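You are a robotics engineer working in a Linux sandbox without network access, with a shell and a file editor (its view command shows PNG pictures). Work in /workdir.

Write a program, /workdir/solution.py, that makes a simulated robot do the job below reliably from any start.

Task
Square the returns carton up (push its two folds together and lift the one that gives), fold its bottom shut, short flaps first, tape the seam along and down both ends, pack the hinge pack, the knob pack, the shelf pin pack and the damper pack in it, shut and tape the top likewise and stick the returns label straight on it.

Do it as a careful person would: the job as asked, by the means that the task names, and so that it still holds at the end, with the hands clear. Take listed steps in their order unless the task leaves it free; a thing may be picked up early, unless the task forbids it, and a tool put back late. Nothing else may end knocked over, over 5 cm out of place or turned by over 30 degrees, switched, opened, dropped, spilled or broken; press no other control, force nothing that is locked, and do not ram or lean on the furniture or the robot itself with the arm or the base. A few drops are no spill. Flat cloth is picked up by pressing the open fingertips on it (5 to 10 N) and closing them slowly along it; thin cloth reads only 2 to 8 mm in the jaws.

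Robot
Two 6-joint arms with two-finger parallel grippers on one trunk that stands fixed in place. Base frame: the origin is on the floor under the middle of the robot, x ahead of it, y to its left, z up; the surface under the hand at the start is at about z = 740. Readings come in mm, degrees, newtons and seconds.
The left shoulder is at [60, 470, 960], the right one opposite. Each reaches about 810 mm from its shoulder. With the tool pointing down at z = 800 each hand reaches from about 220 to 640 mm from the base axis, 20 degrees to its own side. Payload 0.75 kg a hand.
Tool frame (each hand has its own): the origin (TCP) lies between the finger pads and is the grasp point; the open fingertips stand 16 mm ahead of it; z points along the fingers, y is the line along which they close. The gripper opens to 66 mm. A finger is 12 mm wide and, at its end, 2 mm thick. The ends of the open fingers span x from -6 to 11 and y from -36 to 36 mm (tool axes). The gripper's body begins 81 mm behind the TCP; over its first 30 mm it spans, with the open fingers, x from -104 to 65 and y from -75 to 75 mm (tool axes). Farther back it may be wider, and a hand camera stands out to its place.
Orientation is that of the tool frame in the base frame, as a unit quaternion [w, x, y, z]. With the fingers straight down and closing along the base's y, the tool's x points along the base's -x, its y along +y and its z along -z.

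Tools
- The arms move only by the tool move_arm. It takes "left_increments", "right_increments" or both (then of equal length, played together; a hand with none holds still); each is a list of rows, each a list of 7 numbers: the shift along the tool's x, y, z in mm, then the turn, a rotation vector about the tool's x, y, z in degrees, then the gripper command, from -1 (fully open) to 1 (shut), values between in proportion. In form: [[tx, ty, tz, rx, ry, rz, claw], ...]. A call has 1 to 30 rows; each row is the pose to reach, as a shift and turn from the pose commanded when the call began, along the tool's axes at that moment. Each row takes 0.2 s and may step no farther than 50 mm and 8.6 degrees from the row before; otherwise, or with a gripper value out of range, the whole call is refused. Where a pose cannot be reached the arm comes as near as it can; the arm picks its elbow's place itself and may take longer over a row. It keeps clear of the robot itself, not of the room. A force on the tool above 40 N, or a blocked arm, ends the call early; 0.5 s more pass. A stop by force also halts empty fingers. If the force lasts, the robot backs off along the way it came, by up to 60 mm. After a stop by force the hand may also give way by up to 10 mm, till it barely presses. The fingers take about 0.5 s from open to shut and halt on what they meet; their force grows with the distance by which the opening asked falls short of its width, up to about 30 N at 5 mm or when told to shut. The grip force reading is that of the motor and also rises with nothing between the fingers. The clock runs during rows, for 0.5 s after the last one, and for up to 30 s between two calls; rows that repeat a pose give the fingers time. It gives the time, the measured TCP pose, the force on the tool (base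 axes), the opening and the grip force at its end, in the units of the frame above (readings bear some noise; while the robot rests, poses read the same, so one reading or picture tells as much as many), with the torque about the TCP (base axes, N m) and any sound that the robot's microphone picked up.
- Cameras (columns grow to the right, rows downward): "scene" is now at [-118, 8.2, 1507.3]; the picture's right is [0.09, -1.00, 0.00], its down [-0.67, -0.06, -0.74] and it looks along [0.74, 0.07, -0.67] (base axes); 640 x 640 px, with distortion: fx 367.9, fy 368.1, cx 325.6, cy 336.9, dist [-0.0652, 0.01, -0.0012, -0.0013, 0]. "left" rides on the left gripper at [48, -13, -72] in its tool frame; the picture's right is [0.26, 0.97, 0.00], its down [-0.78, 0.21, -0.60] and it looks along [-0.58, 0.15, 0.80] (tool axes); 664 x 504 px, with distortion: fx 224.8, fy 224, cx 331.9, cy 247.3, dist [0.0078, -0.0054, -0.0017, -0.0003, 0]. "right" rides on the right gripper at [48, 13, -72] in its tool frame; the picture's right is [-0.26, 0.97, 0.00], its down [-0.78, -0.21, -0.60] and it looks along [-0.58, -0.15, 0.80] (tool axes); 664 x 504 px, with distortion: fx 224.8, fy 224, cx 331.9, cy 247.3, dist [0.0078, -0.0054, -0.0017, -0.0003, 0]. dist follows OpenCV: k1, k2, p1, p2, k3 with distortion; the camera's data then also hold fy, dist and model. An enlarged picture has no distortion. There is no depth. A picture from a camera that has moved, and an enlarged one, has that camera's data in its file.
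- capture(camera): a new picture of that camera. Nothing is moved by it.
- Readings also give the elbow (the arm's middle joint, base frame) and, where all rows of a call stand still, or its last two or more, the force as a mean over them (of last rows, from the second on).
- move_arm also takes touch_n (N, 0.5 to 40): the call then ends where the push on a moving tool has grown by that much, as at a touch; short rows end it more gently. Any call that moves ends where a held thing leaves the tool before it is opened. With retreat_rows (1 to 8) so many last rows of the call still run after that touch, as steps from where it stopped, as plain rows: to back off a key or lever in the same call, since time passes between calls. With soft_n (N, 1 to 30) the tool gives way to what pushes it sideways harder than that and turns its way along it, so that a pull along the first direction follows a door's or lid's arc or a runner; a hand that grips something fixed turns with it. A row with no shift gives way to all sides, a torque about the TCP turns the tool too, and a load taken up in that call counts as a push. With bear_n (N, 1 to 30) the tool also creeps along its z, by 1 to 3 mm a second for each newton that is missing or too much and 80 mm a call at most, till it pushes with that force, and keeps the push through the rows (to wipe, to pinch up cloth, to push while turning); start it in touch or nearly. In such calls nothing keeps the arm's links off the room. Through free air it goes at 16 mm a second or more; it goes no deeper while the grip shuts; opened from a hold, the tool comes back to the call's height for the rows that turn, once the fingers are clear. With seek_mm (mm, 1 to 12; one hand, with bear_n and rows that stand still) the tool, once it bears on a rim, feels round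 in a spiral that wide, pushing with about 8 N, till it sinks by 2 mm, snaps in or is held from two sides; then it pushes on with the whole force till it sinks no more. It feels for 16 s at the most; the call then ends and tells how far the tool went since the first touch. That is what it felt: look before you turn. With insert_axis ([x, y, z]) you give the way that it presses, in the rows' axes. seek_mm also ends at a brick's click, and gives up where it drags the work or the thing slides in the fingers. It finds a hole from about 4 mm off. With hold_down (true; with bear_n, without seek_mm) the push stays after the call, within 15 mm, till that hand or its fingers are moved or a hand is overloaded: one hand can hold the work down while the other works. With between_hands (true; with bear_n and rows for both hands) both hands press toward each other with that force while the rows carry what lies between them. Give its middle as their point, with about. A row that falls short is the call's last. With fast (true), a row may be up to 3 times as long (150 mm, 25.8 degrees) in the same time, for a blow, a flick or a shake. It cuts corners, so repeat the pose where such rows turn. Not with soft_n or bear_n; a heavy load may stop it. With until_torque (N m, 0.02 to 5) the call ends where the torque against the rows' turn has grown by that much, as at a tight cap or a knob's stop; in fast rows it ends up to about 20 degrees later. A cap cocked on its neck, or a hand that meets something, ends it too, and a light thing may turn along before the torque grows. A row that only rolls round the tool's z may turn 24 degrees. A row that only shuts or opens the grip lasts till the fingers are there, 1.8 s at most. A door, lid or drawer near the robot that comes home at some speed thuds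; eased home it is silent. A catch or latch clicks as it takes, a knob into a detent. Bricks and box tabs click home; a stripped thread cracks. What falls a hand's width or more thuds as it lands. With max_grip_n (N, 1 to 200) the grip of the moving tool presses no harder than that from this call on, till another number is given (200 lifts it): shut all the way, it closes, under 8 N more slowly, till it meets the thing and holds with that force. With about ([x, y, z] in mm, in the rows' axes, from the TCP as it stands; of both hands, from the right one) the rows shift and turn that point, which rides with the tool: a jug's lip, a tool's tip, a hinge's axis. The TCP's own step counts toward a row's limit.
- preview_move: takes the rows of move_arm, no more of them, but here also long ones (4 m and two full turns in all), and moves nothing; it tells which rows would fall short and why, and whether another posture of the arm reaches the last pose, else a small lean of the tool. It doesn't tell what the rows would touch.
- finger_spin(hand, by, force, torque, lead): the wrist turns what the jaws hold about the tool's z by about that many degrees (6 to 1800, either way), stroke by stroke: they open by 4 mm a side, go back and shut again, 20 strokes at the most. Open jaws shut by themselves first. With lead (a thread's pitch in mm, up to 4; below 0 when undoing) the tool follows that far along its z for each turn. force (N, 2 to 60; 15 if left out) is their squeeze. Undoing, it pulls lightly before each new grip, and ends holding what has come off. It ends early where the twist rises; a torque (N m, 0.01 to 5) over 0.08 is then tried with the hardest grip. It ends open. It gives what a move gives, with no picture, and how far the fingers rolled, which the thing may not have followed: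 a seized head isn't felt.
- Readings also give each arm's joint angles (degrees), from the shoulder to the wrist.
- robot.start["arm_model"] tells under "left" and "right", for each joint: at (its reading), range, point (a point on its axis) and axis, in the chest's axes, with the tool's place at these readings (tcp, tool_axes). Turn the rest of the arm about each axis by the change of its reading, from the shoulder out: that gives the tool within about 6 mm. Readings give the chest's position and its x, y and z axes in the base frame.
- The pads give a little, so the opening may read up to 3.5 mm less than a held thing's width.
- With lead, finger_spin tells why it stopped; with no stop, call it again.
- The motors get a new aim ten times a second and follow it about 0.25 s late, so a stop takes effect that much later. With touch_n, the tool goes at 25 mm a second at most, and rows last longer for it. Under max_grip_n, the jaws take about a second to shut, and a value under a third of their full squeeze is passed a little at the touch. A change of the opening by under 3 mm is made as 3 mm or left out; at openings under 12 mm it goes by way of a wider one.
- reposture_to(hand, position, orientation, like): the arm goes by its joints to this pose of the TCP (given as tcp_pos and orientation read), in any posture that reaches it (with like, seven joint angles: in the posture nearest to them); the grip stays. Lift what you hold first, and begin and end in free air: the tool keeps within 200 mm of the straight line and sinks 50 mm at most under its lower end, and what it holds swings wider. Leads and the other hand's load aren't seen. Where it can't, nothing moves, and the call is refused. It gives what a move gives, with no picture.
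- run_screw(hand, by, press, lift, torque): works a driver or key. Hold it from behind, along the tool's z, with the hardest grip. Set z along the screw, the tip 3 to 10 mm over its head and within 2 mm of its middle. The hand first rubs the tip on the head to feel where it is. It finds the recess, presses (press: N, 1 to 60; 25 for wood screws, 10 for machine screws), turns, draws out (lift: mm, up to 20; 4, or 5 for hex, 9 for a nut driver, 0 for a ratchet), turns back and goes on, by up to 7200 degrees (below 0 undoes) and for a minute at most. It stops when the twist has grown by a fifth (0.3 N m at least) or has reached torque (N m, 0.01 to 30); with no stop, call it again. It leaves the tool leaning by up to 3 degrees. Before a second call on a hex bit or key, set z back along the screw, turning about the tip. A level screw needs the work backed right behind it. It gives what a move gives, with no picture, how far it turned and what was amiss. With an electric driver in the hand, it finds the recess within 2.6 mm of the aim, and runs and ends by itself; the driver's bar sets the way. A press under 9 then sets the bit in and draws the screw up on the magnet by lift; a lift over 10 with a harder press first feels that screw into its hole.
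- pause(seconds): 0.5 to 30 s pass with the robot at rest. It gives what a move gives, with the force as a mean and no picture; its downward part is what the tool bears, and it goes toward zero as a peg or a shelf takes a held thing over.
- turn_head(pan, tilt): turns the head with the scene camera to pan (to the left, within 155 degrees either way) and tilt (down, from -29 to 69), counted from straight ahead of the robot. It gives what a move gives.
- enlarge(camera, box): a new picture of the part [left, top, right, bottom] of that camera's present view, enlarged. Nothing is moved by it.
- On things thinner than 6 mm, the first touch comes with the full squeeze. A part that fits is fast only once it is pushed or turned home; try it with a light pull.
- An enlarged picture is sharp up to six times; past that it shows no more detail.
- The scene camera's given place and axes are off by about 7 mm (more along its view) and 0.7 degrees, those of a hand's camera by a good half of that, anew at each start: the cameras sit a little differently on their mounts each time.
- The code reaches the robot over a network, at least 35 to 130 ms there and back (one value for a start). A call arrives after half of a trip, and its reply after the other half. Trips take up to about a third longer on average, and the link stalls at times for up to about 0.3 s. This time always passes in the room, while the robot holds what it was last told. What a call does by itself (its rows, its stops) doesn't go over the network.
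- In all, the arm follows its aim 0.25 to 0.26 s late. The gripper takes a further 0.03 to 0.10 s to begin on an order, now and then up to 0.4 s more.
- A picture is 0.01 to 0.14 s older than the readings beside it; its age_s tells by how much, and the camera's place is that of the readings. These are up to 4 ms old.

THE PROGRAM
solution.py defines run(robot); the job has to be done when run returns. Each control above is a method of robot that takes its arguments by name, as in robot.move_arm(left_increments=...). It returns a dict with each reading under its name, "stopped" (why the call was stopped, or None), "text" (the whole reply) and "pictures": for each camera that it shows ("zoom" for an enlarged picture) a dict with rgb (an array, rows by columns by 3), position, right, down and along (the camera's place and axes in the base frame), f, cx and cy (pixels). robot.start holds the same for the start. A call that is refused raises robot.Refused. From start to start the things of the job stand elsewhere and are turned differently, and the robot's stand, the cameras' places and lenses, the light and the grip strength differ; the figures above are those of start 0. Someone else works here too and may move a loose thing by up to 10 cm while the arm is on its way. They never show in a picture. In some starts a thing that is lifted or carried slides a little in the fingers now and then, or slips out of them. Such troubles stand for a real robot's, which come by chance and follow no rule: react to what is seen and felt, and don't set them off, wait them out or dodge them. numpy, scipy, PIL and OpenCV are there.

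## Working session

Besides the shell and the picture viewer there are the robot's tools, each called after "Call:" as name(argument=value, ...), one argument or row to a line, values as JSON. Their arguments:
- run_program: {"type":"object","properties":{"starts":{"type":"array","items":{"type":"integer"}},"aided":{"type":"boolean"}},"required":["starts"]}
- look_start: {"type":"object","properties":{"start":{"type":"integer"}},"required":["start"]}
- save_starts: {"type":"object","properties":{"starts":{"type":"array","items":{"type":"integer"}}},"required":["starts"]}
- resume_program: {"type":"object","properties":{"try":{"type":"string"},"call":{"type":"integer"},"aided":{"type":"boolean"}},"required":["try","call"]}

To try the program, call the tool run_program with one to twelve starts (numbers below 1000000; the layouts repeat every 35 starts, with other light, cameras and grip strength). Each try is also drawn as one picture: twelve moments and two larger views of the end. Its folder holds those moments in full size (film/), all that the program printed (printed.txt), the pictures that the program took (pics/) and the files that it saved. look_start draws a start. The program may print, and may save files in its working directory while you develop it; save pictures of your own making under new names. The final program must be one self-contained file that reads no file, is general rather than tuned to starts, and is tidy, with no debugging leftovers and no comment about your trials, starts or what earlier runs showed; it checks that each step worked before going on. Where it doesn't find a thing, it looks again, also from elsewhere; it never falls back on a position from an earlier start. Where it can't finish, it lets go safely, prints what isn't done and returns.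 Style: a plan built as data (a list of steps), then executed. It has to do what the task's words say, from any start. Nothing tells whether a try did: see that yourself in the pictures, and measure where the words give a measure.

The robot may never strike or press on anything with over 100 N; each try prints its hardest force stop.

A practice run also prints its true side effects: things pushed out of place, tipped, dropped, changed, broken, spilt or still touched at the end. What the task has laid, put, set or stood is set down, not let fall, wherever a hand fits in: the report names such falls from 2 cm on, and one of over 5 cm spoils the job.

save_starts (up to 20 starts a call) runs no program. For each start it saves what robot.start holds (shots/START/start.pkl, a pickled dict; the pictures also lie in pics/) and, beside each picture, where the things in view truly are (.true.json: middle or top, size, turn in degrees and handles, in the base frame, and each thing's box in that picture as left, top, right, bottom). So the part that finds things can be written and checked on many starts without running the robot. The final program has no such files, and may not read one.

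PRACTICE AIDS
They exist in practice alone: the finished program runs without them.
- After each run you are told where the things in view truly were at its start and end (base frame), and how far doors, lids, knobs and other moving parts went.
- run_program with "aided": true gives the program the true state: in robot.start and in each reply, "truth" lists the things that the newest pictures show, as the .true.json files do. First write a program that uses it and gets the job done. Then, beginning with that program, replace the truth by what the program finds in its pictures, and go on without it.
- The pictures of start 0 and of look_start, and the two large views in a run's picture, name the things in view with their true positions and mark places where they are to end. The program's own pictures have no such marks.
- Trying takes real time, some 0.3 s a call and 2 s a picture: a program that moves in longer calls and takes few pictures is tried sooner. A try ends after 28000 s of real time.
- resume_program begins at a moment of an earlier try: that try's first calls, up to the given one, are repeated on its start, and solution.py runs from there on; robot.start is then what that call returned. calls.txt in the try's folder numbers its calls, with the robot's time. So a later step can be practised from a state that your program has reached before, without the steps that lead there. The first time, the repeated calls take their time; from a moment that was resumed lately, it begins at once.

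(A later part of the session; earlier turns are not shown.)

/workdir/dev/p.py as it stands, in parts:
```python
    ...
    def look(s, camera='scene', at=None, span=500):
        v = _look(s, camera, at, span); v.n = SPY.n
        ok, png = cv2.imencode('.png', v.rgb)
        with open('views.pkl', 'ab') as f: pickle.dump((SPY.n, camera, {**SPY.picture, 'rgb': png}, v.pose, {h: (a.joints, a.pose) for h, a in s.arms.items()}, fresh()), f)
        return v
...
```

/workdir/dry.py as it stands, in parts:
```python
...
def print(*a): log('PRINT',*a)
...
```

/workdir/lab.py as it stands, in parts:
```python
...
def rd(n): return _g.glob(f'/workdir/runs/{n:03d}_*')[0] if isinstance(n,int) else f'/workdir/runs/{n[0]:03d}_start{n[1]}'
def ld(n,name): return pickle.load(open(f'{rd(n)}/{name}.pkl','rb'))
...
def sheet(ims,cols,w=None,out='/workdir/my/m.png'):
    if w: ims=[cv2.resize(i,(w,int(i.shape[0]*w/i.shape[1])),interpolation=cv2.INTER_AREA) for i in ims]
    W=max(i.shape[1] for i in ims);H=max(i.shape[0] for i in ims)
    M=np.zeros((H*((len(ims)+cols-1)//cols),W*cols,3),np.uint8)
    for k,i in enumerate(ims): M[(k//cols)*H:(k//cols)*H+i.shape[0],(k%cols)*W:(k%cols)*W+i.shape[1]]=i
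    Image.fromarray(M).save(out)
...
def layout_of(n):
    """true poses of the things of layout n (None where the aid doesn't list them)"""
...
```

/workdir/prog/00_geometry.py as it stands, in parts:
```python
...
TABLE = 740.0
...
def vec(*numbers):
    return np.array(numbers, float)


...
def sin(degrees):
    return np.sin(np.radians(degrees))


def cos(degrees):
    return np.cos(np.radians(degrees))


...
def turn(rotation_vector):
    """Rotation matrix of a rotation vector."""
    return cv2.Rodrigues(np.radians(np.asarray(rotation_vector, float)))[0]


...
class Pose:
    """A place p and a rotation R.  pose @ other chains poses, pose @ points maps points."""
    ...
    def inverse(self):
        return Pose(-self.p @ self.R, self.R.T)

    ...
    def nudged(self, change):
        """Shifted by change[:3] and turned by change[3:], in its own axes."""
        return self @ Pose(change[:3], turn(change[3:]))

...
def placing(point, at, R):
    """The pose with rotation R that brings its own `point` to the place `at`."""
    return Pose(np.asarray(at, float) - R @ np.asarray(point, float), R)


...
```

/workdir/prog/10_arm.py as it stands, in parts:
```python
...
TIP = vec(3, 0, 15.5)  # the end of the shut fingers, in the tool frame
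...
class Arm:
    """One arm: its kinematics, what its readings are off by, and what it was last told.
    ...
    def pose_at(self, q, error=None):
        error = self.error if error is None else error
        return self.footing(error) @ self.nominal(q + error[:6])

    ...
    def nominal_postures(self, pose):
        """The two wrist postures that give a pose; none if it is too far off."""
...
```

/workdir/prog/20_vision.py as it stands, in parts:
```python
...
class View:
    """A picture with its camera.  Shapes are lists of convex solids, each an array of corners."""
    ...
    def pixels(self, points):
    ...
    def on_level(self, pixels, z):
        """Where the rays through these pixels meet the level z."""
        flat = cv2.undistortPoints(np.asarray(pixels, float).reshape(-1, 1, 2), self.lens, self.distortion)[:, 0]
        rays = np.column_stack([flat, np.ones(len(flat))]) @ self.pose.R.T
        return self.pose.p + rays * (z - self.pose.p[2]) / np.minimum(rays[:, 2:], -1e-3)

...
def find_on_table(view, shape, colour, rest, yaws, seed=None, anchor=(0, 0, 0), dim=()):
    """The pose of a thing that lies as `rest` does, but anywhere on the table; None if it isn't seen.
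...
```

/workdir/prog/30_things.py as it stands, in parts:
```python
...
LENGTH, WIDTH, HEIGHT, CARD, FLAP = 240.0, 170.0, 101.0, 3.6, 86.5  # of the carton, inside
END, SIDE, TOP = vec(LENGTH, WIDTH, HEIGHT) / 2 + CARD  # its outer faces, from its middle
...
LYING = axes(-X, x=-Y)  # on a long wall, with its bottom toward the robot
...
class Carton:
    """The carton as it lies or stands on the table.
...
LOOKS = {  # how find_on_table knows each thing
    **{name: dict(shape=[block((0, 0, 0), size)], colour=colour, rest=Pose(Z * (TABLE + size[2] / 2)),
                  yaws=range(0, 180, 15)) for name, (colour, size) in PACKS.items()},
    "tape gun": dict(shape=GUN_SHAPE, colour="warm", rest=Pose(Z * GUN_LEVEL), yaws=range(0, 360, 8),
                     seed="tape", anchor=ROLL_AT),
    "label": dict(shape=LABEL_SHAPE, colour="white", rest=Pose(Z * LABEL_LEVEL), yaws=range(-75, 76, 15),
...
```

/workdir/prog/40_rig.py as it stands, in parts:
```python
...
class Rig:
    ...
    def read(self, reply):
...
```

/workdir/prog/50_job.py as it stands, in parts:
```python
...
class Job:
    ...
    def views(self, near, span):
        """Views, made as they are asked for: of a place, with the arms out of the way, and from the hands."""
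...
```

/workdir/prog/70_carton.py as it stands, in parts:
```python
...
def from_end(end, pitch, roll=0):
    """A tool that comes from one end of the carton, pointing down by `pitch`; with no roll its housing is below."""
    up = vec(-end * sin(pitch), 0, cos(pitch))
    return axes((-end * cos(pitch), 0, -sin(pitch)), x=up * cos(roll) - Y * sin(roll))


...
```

```bash
cd /workdir; for s in 0 1 2; do echo == $s; cut -c1-200 runs/056_start$s/log.txt; done; cat my/dry.txt
```

```text
== 0
-0 look the table over #0 t0
  #40 carton (443,-149,-90) c0 [3,1,-3,0] err(-7.5,-83.9,0.1) c90 [0,0,0,0]
  #40 hinge pack (343,120,9) err(-5.0,0.3,0.2)
  #40 knob pack (327,228,141) err(-4.5,0.5,-0.8)
  #40 shelf pin pack (489,147,80) err(-6.1,0.1,-0.1)
  #40 damper pack (522,309,36) err(-6.3,-0.1,-0.2)
  #40 tape gun (612,-544,10) err(-10.1,6.9,0.3)
  #40 label (587,179,-0) err(-7.6,-0.9,-0.1)
  cal 12s head [  1.7 -12.1  -6.3  -0.3   0.3   0.3] 
   left [ 0.8 -0.1 -0.1 -3.1  0.5 -1.6 -3.1 -1.5  4.6  0.5  0.6 -0.3] [ 43.  -11.4 -69.4] 
   right [ 0.4 -0.6  0.5 -2.   1.6 -1.4 -0.4  3.2 -2.9  0.   0.2  0.2] [ 48.7   9.7 -71.8]
-1 make room for the carton #40 t85
  #42 hinge pack (340,121,9) err(-7.5,0.7,-0.1)
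  #50 hinge pack (365,306,135) err(-6.9,0.0,-0.0)
-2 draw the flat carton within reach #50 t116
  #51 carton (442,-149,-90) c1 [3,2,-3,0] err(-8.2,1.0,0.0) c2 [0,0,0,0]
  #54 feel right 5.9
  #57 carton (367,-189,-87) c1 [3,3,-3,0] err(-9.0,0.6,-0.4) c2 [0,0,0,0]
-3 square the carton up #57 t129
  #58 carton (367,-189,-87) c1 [3,3,-4,0] err(-9.3,0.7,-0.4) c2 [0,0,0,0]
  #61 carton (367,-189,-87) c1 [3,3,-3,0] err(-9.1,0.7,-0.4) c2 [0,0,0,0]
  #63 feel left 3.3
    !! #65 right near table: -5
  #65 feel right -1.5
    !! #66 right near table: -5
  #71 carton (371,-141,-87) c57 [2,4,-3,-1] err(-3.2,-1.1,0.9) c56 [0,0,0,0]
  #75 carton (365,-112,-87) c92 [3,2,-4,0] err(-8.3,-0.8,-0.4) c93 [0,0,0,0]
-4 stand it bottom up #75 t165
  #88 carton (386,-31,-87) c82 [1,-0,1,1] err(-5.4,-0.8,0.8) c82 [0,0,0,0]
END #88 t193
== 1
-0 look the table over #0 t0
  #40 carton (439,-235,-86) c2 [1,-0,0,-0] err(5.2,-85.7,-0.6) c90 [0,0,0,0]
  #40 hinge pack (350,90,71) err(0.9,-1.1,-0.9)
  #40 knob pack (337,214,21) err(1.1,-0.9,-0.6)
  #40 shelf pin pack (471,77,24) err(1.1,-2.4,0.1)
  #40 damper pack (536,250,79) err(1.7,-0.5,-0.7)
  #40 tape gun (617,-601,10) err(-4.9,-0.1,-0.2)
  #40 label (621,115,-8) err(1.8,-2.9,-0.1)
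  cal 11s head [ 7.5 -9.5  1.6 -0.2  0.6  0.7] 
   left [-0.4 -0.4 -0.   2.8 -1.4  1.2 -2.5  4.3  2.6 -0.2  0.6  0.2] [ 53.3 -14.7 -76.5] 
   right [-0.1 -0.2  0.6 -0.6  0.2 -3.5 -0.3  0.5 -1.3  0.1 -0.3 -0. ] [ 43.9  12.3 -66.9]
-1 make room for the carton #40 t84
  #42 hinge pack (349,92,71) err(0.3,1.1,-0.7)
  #50 hinge pack (305,306,0) err(1.8,0.8,-1.0)
  #52 shelf pin pack (471,78,24) err(0.7,-0.6,-0.1)
  #60 shelf pin pack (410,304,89) err(0.4,0.3,-0.6)
-2 draw the flat carton within reach #60 t133
  #61 carton (439,-235,-86) c2 [1,0,-0,-0] err(-2.6,-1.3,-0.6) c2 [0,0,0,0]
  #64 feel right 6.5
  #67 carton (402,-233,-84) c2 [1,0,0,-0] err(-2.7,-1.1,-0.5) c2 [0,0,0,0]
-3 square the carton up #67 t144
  #68 carton (402,-233,-84) c2 [1,0,0,-0] err(-2.7,-1.1,-0.5) c2 [0,0,0,0]
  #71 carton (402,-232,-84) c2 [2,1,-0,-0] err(-3.2,-1.0,-0.4) c2 [0,0,0,0]
  #73 feel left 3.9
  #74 feel right -0.4
  #80 carton (401,-188,-84) c59 [-0,1,0,-0] err(1.6,-5.4,0.2) c58 [0,0,0,0]
  #84 carton (396,-156,-85) c94 [1,0,0,0] err(-1.7,-2.4,0.0) c94 [0,0,0,0]
-4 stand it bottom up #84 t180
  #97 carton (388,-30,-88) c82 [0,-1,-0,1] err(-1.0,-1.8,0.2) c82 [0,0,0,0]
END #97 t208
== 2
-0 look the table over #0 t0
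  #52 carton (288,-268,-96) c2 [0,-0,0,0] err(-2.6,-0.5,0.1) c2 [0,0,0,0]
  #52 hinge pack (282,32,149) err(-1.3,-0.9,0.6)
  #61 knob pack (222,183,2) err(-2.7,1.2,-0.2)
  #61 shelf pin pack (529,-154,126) err(-1.6,-0.9,0.3)
  #61 damper pack (366,187,93) err(-1.0,1.0,0.2)
  #61 tape gun (519,-650,10) err(-2.6,0.5,0.1)
  #61 label (530,114,18) err(0.2,0.1,-0.1)
  cal 12s head [10.  -0.9 -8.8 -0.  -0.5  0.1] 
   left [-0.4  0.3 -0.2  1.3  1.8  1.9  3.   2.5  3.1 -0.2  0.3  0.2] [ 49.  -16.4 -71.3] 
   right [ 0.6 -0.2 -0.9 -3.1  1.3  3.  -2.   1.2 -2.4 -0.1  0.5  0.3] [ 43.5  10.  -68.1]
-1 make room for the carton #61 t129
  #63 hinge pack (280,34,148) err(-3.0,1.3,0.3)
  #71 hinge pack (306,307,90) err(-2.5,0.5,-0.1)
  #74 feel right 3.2
  #78 shelf pin pack (456,76,127) err(-0.4,-0.1,0.1)
  #81 feel right 4.7
  #85 shelf pin pack (425,131,128) err(-0.9,-0.5,-0.5)
  #87 shelf pin pack (423,132,127) err(-2.7,1.4,-0.7)
  #96 shelf pin pack (395,309,90) err(-2.8,2.0,-0.2)
-2 draw the flat carton within reach #96 t207
  #97 carton (288,-268,-96) c3 [0,0,0,0] err(-12.3,-85.0,-0.0) c90 [0,0,0,0]
  #100 feel right 5.7
  #103 carton (356,-234,-97) c3 [1,-0,-1,0] err(-3.1,-0.5,-0.1) c2 [0,0,0,0]
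-3 square the carton up #103 t220
  #104 carton (355,-234,-97) c3 [1,-0,-1,0] err(-3.4,-0.8,-0.1) c2 [0,0,0,0]
  #108 carton (354,-234,-97) c3 [3,-0,-2,1] err(-4.5,-0.6,-0.1) c2 [0,0,0,0]
  #110 feel left 2.9
  #112 feel right -2.5
  #118 carton (366,-190,-96) c59 [-1,1,-1,0] err(2.2,-6.2,0.9) c57 [0,0,0,0]
  #122 carton (369,-152,-97) c89 [-1,-1,-1,-0] err(-1.3,-2.1,-0.3) c90 [0,0,0,0]
-4 stand it bottom up #122 t263
  #135 carton (357,-43,-88) c82 [0,-3,-1,2] err(-3.1,-0.1,0.6) c82 [0,0,0,0]
END #135 t291
0 c5d2 15:L singular; 21:L shelf pin-5.0; 23:arms  apart1.0; END #319 t1001
1 c6d1 21:L shelf pin-5.0; 23:arms  apart1.0; END #315 t982
2 c7d3 21:L label-2.0; PRINT turn the top's seam toward the tape gun: the right arm has no clear way to [ 274. -206.  823.]
3 c6d1 21:L label-4.0; 21:L shelf pin-5.0; 23:arms  apart1.0; END #318 t984
4 c2d1 PRINT stand it bottom up: the left hand cannot work at [419.  -1. 894.]
5 c4d3 PRINT stand it bottom up: the left hand cannot work at [419. -11. 894.]
6 c2d0 PRINT turn the bottom's seam toward the tape gun: the right wrist would have to flip on the way
7 c4d1 PRINT pack the shelf pin pack: there is no way to move the shelf pin pack aside
8 c6d2 21:L shelf pin-5.0; 23:arms  apart1.0; END #321 t995
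9 c6d1 3:carton stand-7.0; 21:L shelf pin-5.0; PRINT stick the label on: the left hand cannot work at [410. -97. 823.]
10 c7d2 21:L shelf pin-5.0; 23:arms  apart1.0; END #331 t1021
11 c3d3 PRINT stand it bottom up: the left hand cannot work at [404. -21. 894.]
12 c1d0 PRINT make room for the carton: there is no way to move the shelf pin pack aside
13 c6d1 21:L shelf pin-5.0; 23:arms  apart1.0; END #316 t984
14 c6d0 21:L label-5.0; 21:L shelf pin-5.0; 23:arms  apart1.0; END #317 t999
15 c7d2 1:L singular; PRINT pack the shelf pin pack: there is no way to put the shelf pin pack in the carton
16 c5d0 21:L shelf pin-5.0; 23:arms  apart1.0; END #304 t953
17 c6d3 21:L label-2.0; 21:L shelf pin-5.0; 23:arms  apart1.0; END #329 t1017
18 c7d3 21:L label2.0; 21:L shelf pin-5.0; 23:arms  apart1.0; END #339 t1038
19 c6d1 4:L label-6.0; 9:R stand-2.0; 21:L label-5.0; 21:R stand-3.0; 23:arms  apart1.0; END #321 t1015
20 c7d1 21:L shelf pin-5.0; 23:arms  apart1.0; END #329 t1024
21 c2d3 PRINT turn the bottom's seam toward the tape gun: the right wrist would have to flip on the way
22 c6d1 21:L shelf pin-5.0; 23:arms  apart1.0; END #323 t1018
23 c3d5 3:carton stand1.0; 3:L label-14.0; 4:L label-21.0; 9:R stand-2.0; 10:R stand-25.0; 15:L singular; PRINT pack the shelf pin pack: there is no way to put the shelf pin pack in the carton
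24 c7d0 21:L shelf pin-5.0; 23:arms  apart1.0; END #317 t967
25 c6d2 16:L singular; 21:L label-2.0; 21:L shelf pin-5.0; 23:arms  apart1.0; END #323 t987
26 c6d0 3:carton label6.0; 4:swing label8.0; 21:L shelf pin-5.0; PRINT stick the label on: the left hand cannot work at [420. -77. 823.]
27 c7d2 1:L singular; 21:L shelf pin-5.0; 23:arms  apart1.0; END #336 t1051
28 c6d1 21:L label-5.0; 21:L shelf pin-5.0; 23:arms  apart1.0; END #321 t1009
29 c7d0 21:L label-5.0; 21:L shelf pin-5.0; 23:arms  apart1.0; END #324 t1006
30 c7d1 16:L singular; 21:L label1.0; 21:L shelf pin-5.0; 23:arms  apart1.0; END #324 t983
31 c7d2 21:L shelf pin-5.0; 23:arms  apart1.0; END #334 t1043
32 c5d1 PRINT pack the hinge pack: there is no way to put the hinge pack in the carton
33 c7d2 21:L shelf pin-5.0; 23:arms  apart1.0; END #333 t1034
34 c8d1 21:L label-5.0; 21:L shelf pin-5.0; 23:arms  apart1.0; END #337 t1035
```

```bash
cd /workdir && cat > /tmp/t1.py <<'E'
exec(open('/workdir/lab.py').read())
for n in range(35):
    L=layout_of(n); f=lambda P: '   -   ' if P is None else f'{P.p[0]:.0f},{P.p[1]:.0f},{P.yaw:.0f}'
    print(n,*[f'{k[:3]} {f(P)};' for k,P in L.items()])
A=Arm('left')
for yaw in (-105,-90,-75,-65):
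    start=Carton(Pose((400,-120,0),turn((yaw+90)*Z)@LYING),90).pose; spot=Pose((385,-150,0),turn(-90*Z))
    for tilt in (0,30,60,90):
        slid = start.slid(np.r_[(spot.p - start.p)[:2], spot.yaw - start.yaw] * min(tilt / 60, 1))
        height = TABLE + SIDE * cos(tilt) + (HEIGHT / 2 + FLAP) * sin(tilt)
        P=Pose((*slid.p[:2], height), slid.R @ turn(-tilt * X))
        print(yaw,tilt,*[q.round().astype(int) for q in A.nominal_postures(P@placing(TIP,(-END,34,20),from_end(-1,0)))])
E
python3 /tmp/t1.py
```

```text
0 car 450,-150,-90; hin 348,120,-171; kno 331,227,142; she 495,147,-100; dam 528,309,36; lab 595,180,0; tap    -   ;
1 car 441,-233,-86; hin 349,91,-108; kno 336,215,22; she 470,79,24; dam 534,251,80; lab 619,118,-8; tap    -   ;
2 car 291,-267,-96; hin 283,33,-32; kno 225,182,-178; she 531,-153,126; dam 367,186,93; lab 530,114,18; tap 522,-651,10;
3 car 375,-265,-79; hin 302,74,171; kno 288,230,-104; she 472,35,-146; dam 421,130,-74; lab 547,151,5; tap    -   ;
4 car 438,-264,-62; hin 335,48,-98; kno 408,293,26; she 337,160,142; dam 439,63,120; lab 584,176,5; tap    -   ;
5 car 458,-334,-61; hin 401,-61,-106; kno 385,107,51; she 579,-103,-94; dam 585,-16,-90; lab 665,-126,6; tap 622,-751,10;
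6 car 418,-195,-86; hin 348,120,22; kno 330,363,-113; she 447,108,-79; dam 381,261,89; lab 553,204,-11; tap    -   ;
7 car 504,-361,-101; hin 329,-5,177; kno 449,57,53; she 630,-104,-97; dam 467,166,-93; lab 595,30,0; tap    -   ;
8 car 491,-233,-87; hin 317,81,-83; kno 522,242,-86; she 512,63,-154; dam 398,224,-142; lab 632,89,12; tap    -   ;
9 car 402,-145,-107; hin 273,87,-94; kno 321,217,163; she 447,145,-165; dam 484,280,73; lab 606,58,17; tap    -   ;
10 car 424,-351,-92; hin 339,67,68; kno 457,52,-38; she 464,-65,-96; dam 366,195,-137; lab 586,58,-16; tap    -   ;
11 car 416,-304,-64; hin 405,9,-138; kno 401,157,-152; she 516,-5,-99; dam 578,-131,-52; lab 598,37,1; tap 622,-701,10;
12 car 400,-250,-90; hin 295,40,-91; kno 351,221,0; she 591,-42,61; dam 476,210,116; lab 545,80,0; tap    -   ;
13 car 473,-208,-99; hin 321,13,-86; kno 350,191,-166; she 440,84,-26; dam 477,260,0; lab 602,153,-6; tap    -   ;
14 car 400,-200,-90; hin 270,161,-75; kno 466,259,76; she 359,46,170; dam 374,211,-47; lab 545,130,0; tap    -   ;
15 car 401,-347,-77; hin 298,24,43; kno 320,229,104; she 486,-63,-124; dam 478,41,-57; lab 580,35,0; tap    -   ;
16 car 366,-252,-91; hin 331,198,-109; kno 517,273,-74; she 397,35,154; dam 271,331,-15; lab 582,136,-34; tap    -   ;
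17 car 450,-340,-86; hin 374,34,-102; kno 332,242,-101; she 494,-69,-160; dam 466,185,137; lab 539,64,-4; tap 572,-651,10;
18 car 391,-259,-83; hin 309,39,-56; kno 304,246,48; she 565,-82,-104; dam 450,114,-118; lab 572,127,-32; tap    -   ;
19 car 383,-258,-90; hin 307,34,-55; kno 241,256,154; she 231,162,65; dam 399,33,-100; lab 495,80,0; tap    -   ;
20 car 391,-263,-76; hin 352,14,86; kno 385,140,-179; she 465,53,-97; dam 517,198,100; lab 614,41,-29; tap    -   ;
21 car 497,-328,-82; hin 342,124,56; kno 417,272,-34; she 391,-52,-128; dam 479,49,-91; lab 563,121,-1; tap    -   ;
22 car 355,-230,-84; hin 348,95,25; kno 345,240,84; she 521,0,69; dam 465,197,36; lab 636,156,-36; tap    -   ;
23 car 420,-277,-105; hin 326,31,-101; kno 254,218,4; she 414,26,99; dam 342,176,-94; lab 495,80,0; tap    -   ;
24 car 365,-215,-85; hin 489,161,171; kno 352,173,129; she 400,44,-95; dam 505,301,153; lab 622,116,-26; tap    -   ;
25 car 344,-252,-75; hin 276,35,-70; kno 312,173,-3; she 429,71,-174; dam 462,157,-100; lab 565,138,-13; tap    -   ;
26 car 406,-231,-78; hin 260,86,-161; kno 254,245,4; she 380,37,119; dam 364,250,9; lab 556,18,14; tap    -   ;
27 car 450,-250,-90; hin 341,58,10; kno 365,248,156; she 478,8,34; dam 466,160,163; lab 595,80,0; tap    -   ;
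28 car 370,-266,-98; hin 318,40,-96; kno 310,256,-170; she 402,102,119; dam 421,275,84; lab 545,149,0; tap    -   ;
29 car 400,-200,-90; hin 295,90,-91; kno 295,238,-103; she 424,91,153; dam 402,208,90; lab 545,130,0; tap    -   ;
30 car 375,-256,-85; hin 262,49,-95; kno 352,274,-83; she 346,58,-92; dam 429,166,87; lab 539,176,-24; tap    -   ;
31 car 461,-281,-95; hin 347,21,30; kno 339,150,-42; she 514,6,106; dam 518,191,31; lab 595,80,0; tap    -   ;
32 car 418,-201,-89; hin 323,101,80; kno 364,217,134; she 469,60,-168; dam 481,312,-155; lab 604,20,-25; tap    -   ;
33 car 436,-297,-68; hin 344,-33,173; kno 329,117,101; she 493,2,-88; dam 485,171,-42; lab 597,97,17; tap    -   ;
34 car 400,-250,-90; hin 295,40,-91; kno 291,195,118; she 383,12,90; dam 412,111,-62; lab 545,80,0; tap    -   ;
-105 0 [ 32  55  82 103  78 -48] [ 32  55  82 -77 -78 132]
-105 30 [ 35  44  91 110  71 -18] [ 35  44  91 -70 -71 162]
-105 60 [ 39  40  96 120  64   7] [  39   40   96  -60  -64 -173]
-105 90 [ 38  47  92 121  66  34] [  38   47   92  -59  -66 -146]
-90 0 [ 38  47 103 124  72 -66] [ 38  47 103 -56 -72 114]
-90 30 [ 38  39 101 121  67 -27] [ 38  39 101 -59 -67 153]
-90 60 [ 39  40  96 120  64   7] [  39   40   96  -60  -64 -173]
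-90 90 [ 38  47  92 121  66  34] [  38   47   92  -59  -66 -146]
-75 0 [ 49  42 116 152  71 -80] [ 49  42 116 -28 -71 100]
-75 30 [ 43  36 109 135  64 -36] [ 43  36 109 -45 -64 144]
-75 60 [ 39  40  96 120  64   7] [  39   40   96  -60  -64 -173]
-75 90 [ 38  47  92 121  66  34] [  38   47   92  -59  -66 -146]
-65 0 [ 58  41 119 173  71 -88] [ 58  41 119  -7 -71  92]
-65 30 [ 46  34 113 144  63 -42] [ 46  34 113 -36 -63 138]
-65 60 [ 39  40  96 120  64   7] [  39   40   96  -60  -64 -173]
-65 90 [ 38  47  92 121  66  34] [  38   47   92  -59  -66 -146]
```

```bash
cd /workdir && ls runs/056_start2/pics | head -50 | tr '\n' ' '; cat >> lab.py <<'E'
def views_of(n):
    out=[]
    with open(rd(n)+'/views.pkl','rb') as f:
        while True:
            try: k,cam,p,pose,arms,T=pickle.load(f)
            except EOFError: return out
            out.append((k,cam,p,pose,arms,T))
def getview(n,call):
    bal=None
    for k,cam,p,pose,arms,T in views_of(n):
        if cam=='scene' and bal is None and 'dist' in p: bal=View({**p,'rgb':cv2.imdecode(p['rgb'],1)}).balance
        if k==call:
            v=View({**p,'rgb':cv2.imdecode(p['rgb'],1)},p.get('balance',bal if cam=='scene' else None)); v.pose=pose; v.arms=arms; v.T=T; v.camera=cam; return v
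E
sed -i "s/{\*\*SPY.picture, 'rgb': png}/{**SPY.picture, 'rgb': png, 'balance': v.balance}/" dev/p.py
python3 - <<'E'
exec(open('/workdir/lab.py').read())
V=views_of((56,2)); print([(k,c) for k,c,*_ in V][:12])
sheet([getview((56,2),k).rgb for k in (V[0][0],V[1][0])],2,560)
E
```

```text
000_left.json 000_left.png 000_right.json 000_right.png 000_scene.json 000_scene.png 006_scene.json 006_scene.png 007_zoom.json 007_zoom.png 008_zoom.json 008_zoom.png 009_zoom.json 009_zoom.png 010_zoom.json 010_zoom.png 011_zoom.json 011_zoom.png 012_zoom.json 012_zoom.png 016_left.json 016_left.png 017_left.json 017_left.png 020_left.json 020_left.png 023_left.json 023_left.png 025_left.json 025_left.png 028_left.json 028_left.png 032_left.json 032_left.png 039_right.json 039_right.png 043_right.json 043_right.png 045_right.json 045_right.png 048_right.json 048_right.png 050_right.json 050_right.png 053_right.json 053_right.png 055_zoom.json 055_zoom.png 056_zoom.json 056_zoom.png [(5, 'scene'), (6, 'scene'), (7, 'scene'), (8, 'scene'), (9, 'scene'), (10, 'scene'), (11, 'scene'), (14, 'left'), (15, 'left'), (17, 'left'), (19, 'left'), (21, 'left')]
```

View /workdir/my/m.png

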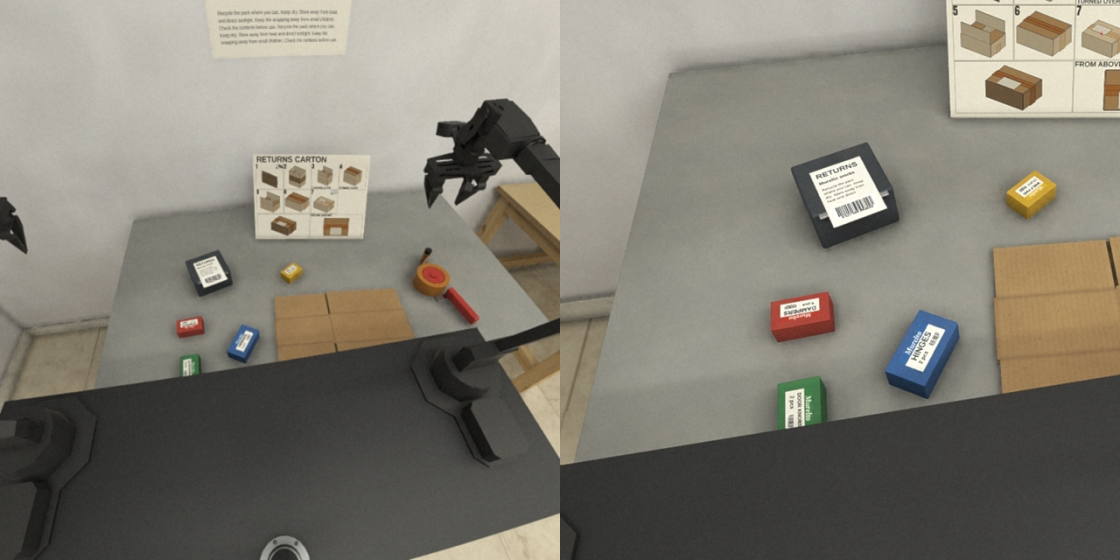

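```bash
cd /workdir && python3 - <<'E'
exec(open('/workdir/lab.py').read())
v=getview((56,2),5); v.pose=v.told.nudged(vec(10,-.9,-8.8,0,-.5,.1))
for z in (815,800,790): print(v.on_level(np.array([(475,329),(559,455),(100,390),(2,401)])*640/560,z))
for n in range(35):
    S0=pickle.load(open(f'/workdir/shots/{n}/start.pkl','rb')); g=find_on_table(View(S0['pictures']['scene']),**LOOKS['tape gun']); print(n,g and (*g.p[:2].round(),round(g.yaw)),end='; ')
sheet([v.rgb[300:560,400:640],getview((56,2),k:=[k for k,c,*_ in views_of((56,2)) if c=='right'][0]).rgb],2,500)
E
```

```text
[[ 178.8 -614.   815. ]
 [-154.1 -626.9  815. ]
 [ 179.   391.2  815. ]
 [ 185.7  637.5  815. ]]
[[ 185.6 -626.9  800. ]
 [-154.6 -640.1  800. ]
 [ 185.9  400.2  800. ]
 [ 192.7  651.9  800. ]]
[[ 190.2 -635.6  790. ]
 [-154.8 -649.   790. ]
 [ 190.4  406.3  790. ]
 [ 197.4  661.6  790. ]]
0 (np.float64(611.0), np.float64(-533.0), 11); 1 (np.float64(618.0), np.float64(-579.0), 10); 2 (np.float64(521.0), np.float64(-646.0), 10); 3 (np.float64(556.0), np.float64(-650.0), 10); 4 (np.float64(619.0), np.float64(-591.0), 9); 5 (np.float64(608.0), np.float64(-727.0), 10); 6 (np.float64(629.0), np.float64(-551.0), 10); 7 (np.float64(637.0), np.float64(-684.0), 10); 8 (np.float64(614.0), np.float64(-604.0), 10); 9 (np.float64(579.0), np.float64(-600.0), 10); 10 (np.float64(650.0), np.float64(-717.0), 10); 11 (np.float64(623.0), np.float64(-700.0), 10); 12 (np.float64(555.0), np.float64(-641.0), 10); 13 (np.float64(620.0), np.float64(-574.0), 9); 14 (np.float64(576.0), np.float64(-591.0), 9); 15 (np.float64(571.0), np.float64(-704.0), 9); 16 (np.float64(567.0), np.float64(-595.0), 10); 17 (np.float64(421.0), np.float64(-496.0), 137); 18 (np.float64(570.0), np.float64(-666.0), 10); 19 (np.float64(521.0), np.float64(-663.0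), 9); 20 (np.float64(630.0), np.float64(-699.0), 10); 21 (np.float64(625.0), np.float64(-646.0), 10); 22 (np.float64(624.0), np.float64(-576.0), 10); 23 (np.float64(488.0), np.float64(-653.0), 10); 24 (np.float64(632.0), np.float64(-606.0), 10); 25 (np.float64(571.0), np.float64(-645.0), 9); 26 (np.float64(547.0), np.float64(-655.0), 10); 27 (np.float64(630.0), np.float64(-640.0), 11); 28 (np.float64(568.0), np.float64(-584.0), 10); 29 (np.float64(565.0), np.float64(-579.0), 10); 30 (np.float64(567.0), np.float64(-635.0), 11); 31 (np.float64(631.0), np.float64(-665.0), 11); 32 (np.float64(565.0), np.float64(-565.0), 10); 33 (np.float64(632.0), np.float64(-715.0), 10); 34 (np.float64(594.0), np.float64(-650.0), 10); 
```

View /workdir/my/m.png

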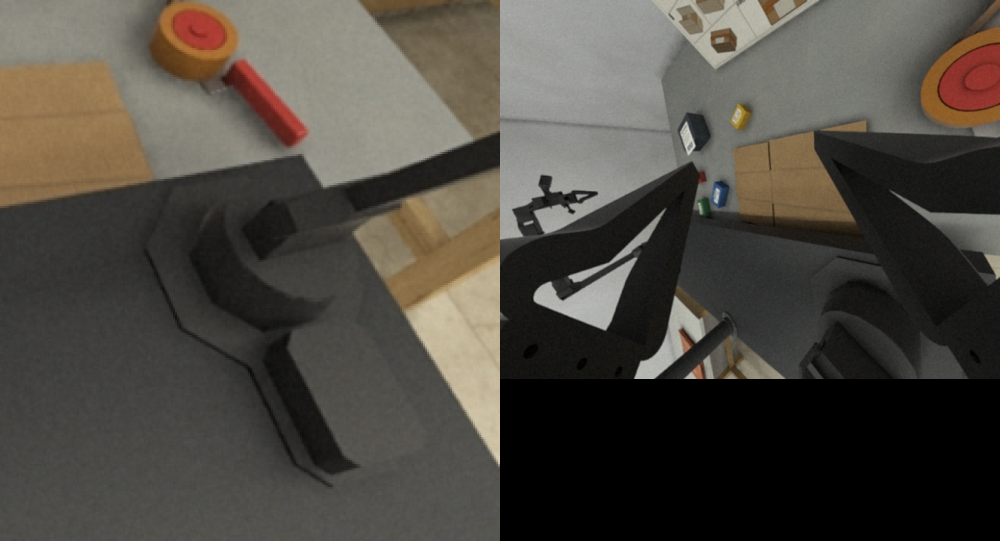

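```bash
cd /workdir && python3 - <<'E'
exec(open('/workdir/lab.py').read())
R=(56,2); n,job=ld(R,'mark_1'); ims=[]
for k,c,*_ in views_of(R):
    if c=='scene' or k>60: continue
    v=getview(R,k); a=job.rig.arms[c]; v.pose=a.pose_at(v.arms[c][0])@a.camera
    im=np.clip((v.rgb/255.)**.5*300,0,255).astype(np.uint8); cnt=0
    for (x,z),col in (((177,815),(0,255,0)),((169,833),(255,0,0))):
        P=np.array([(x,y,z) for y in range(-600,601,25)]); P=P[(v.pose.inverse@P)[:,2]>30]
        for u in v.pixels(P):
            if 0<u[0]<664 and 0<u[1]<504: cv2.circle(im,tuple(u.round().astype(int).tolist()),1,col,-1); cnt+=1
    ims.append((cnt,k,im))
ims.sort(key=lambda t:-t[0]); print([(c,k) for c,k,_ in ims])
sheet([i for *_,i in ims[:2]],2)
E
```

```text
[(98, 31), (81, 38), (78, 17), (76, 26), (76, 36), (72, 40), (68, 21), (63, 14), (63, 15), (62, 52), (60, 19), (0, 23), (0, 34), (0, 42)]
```

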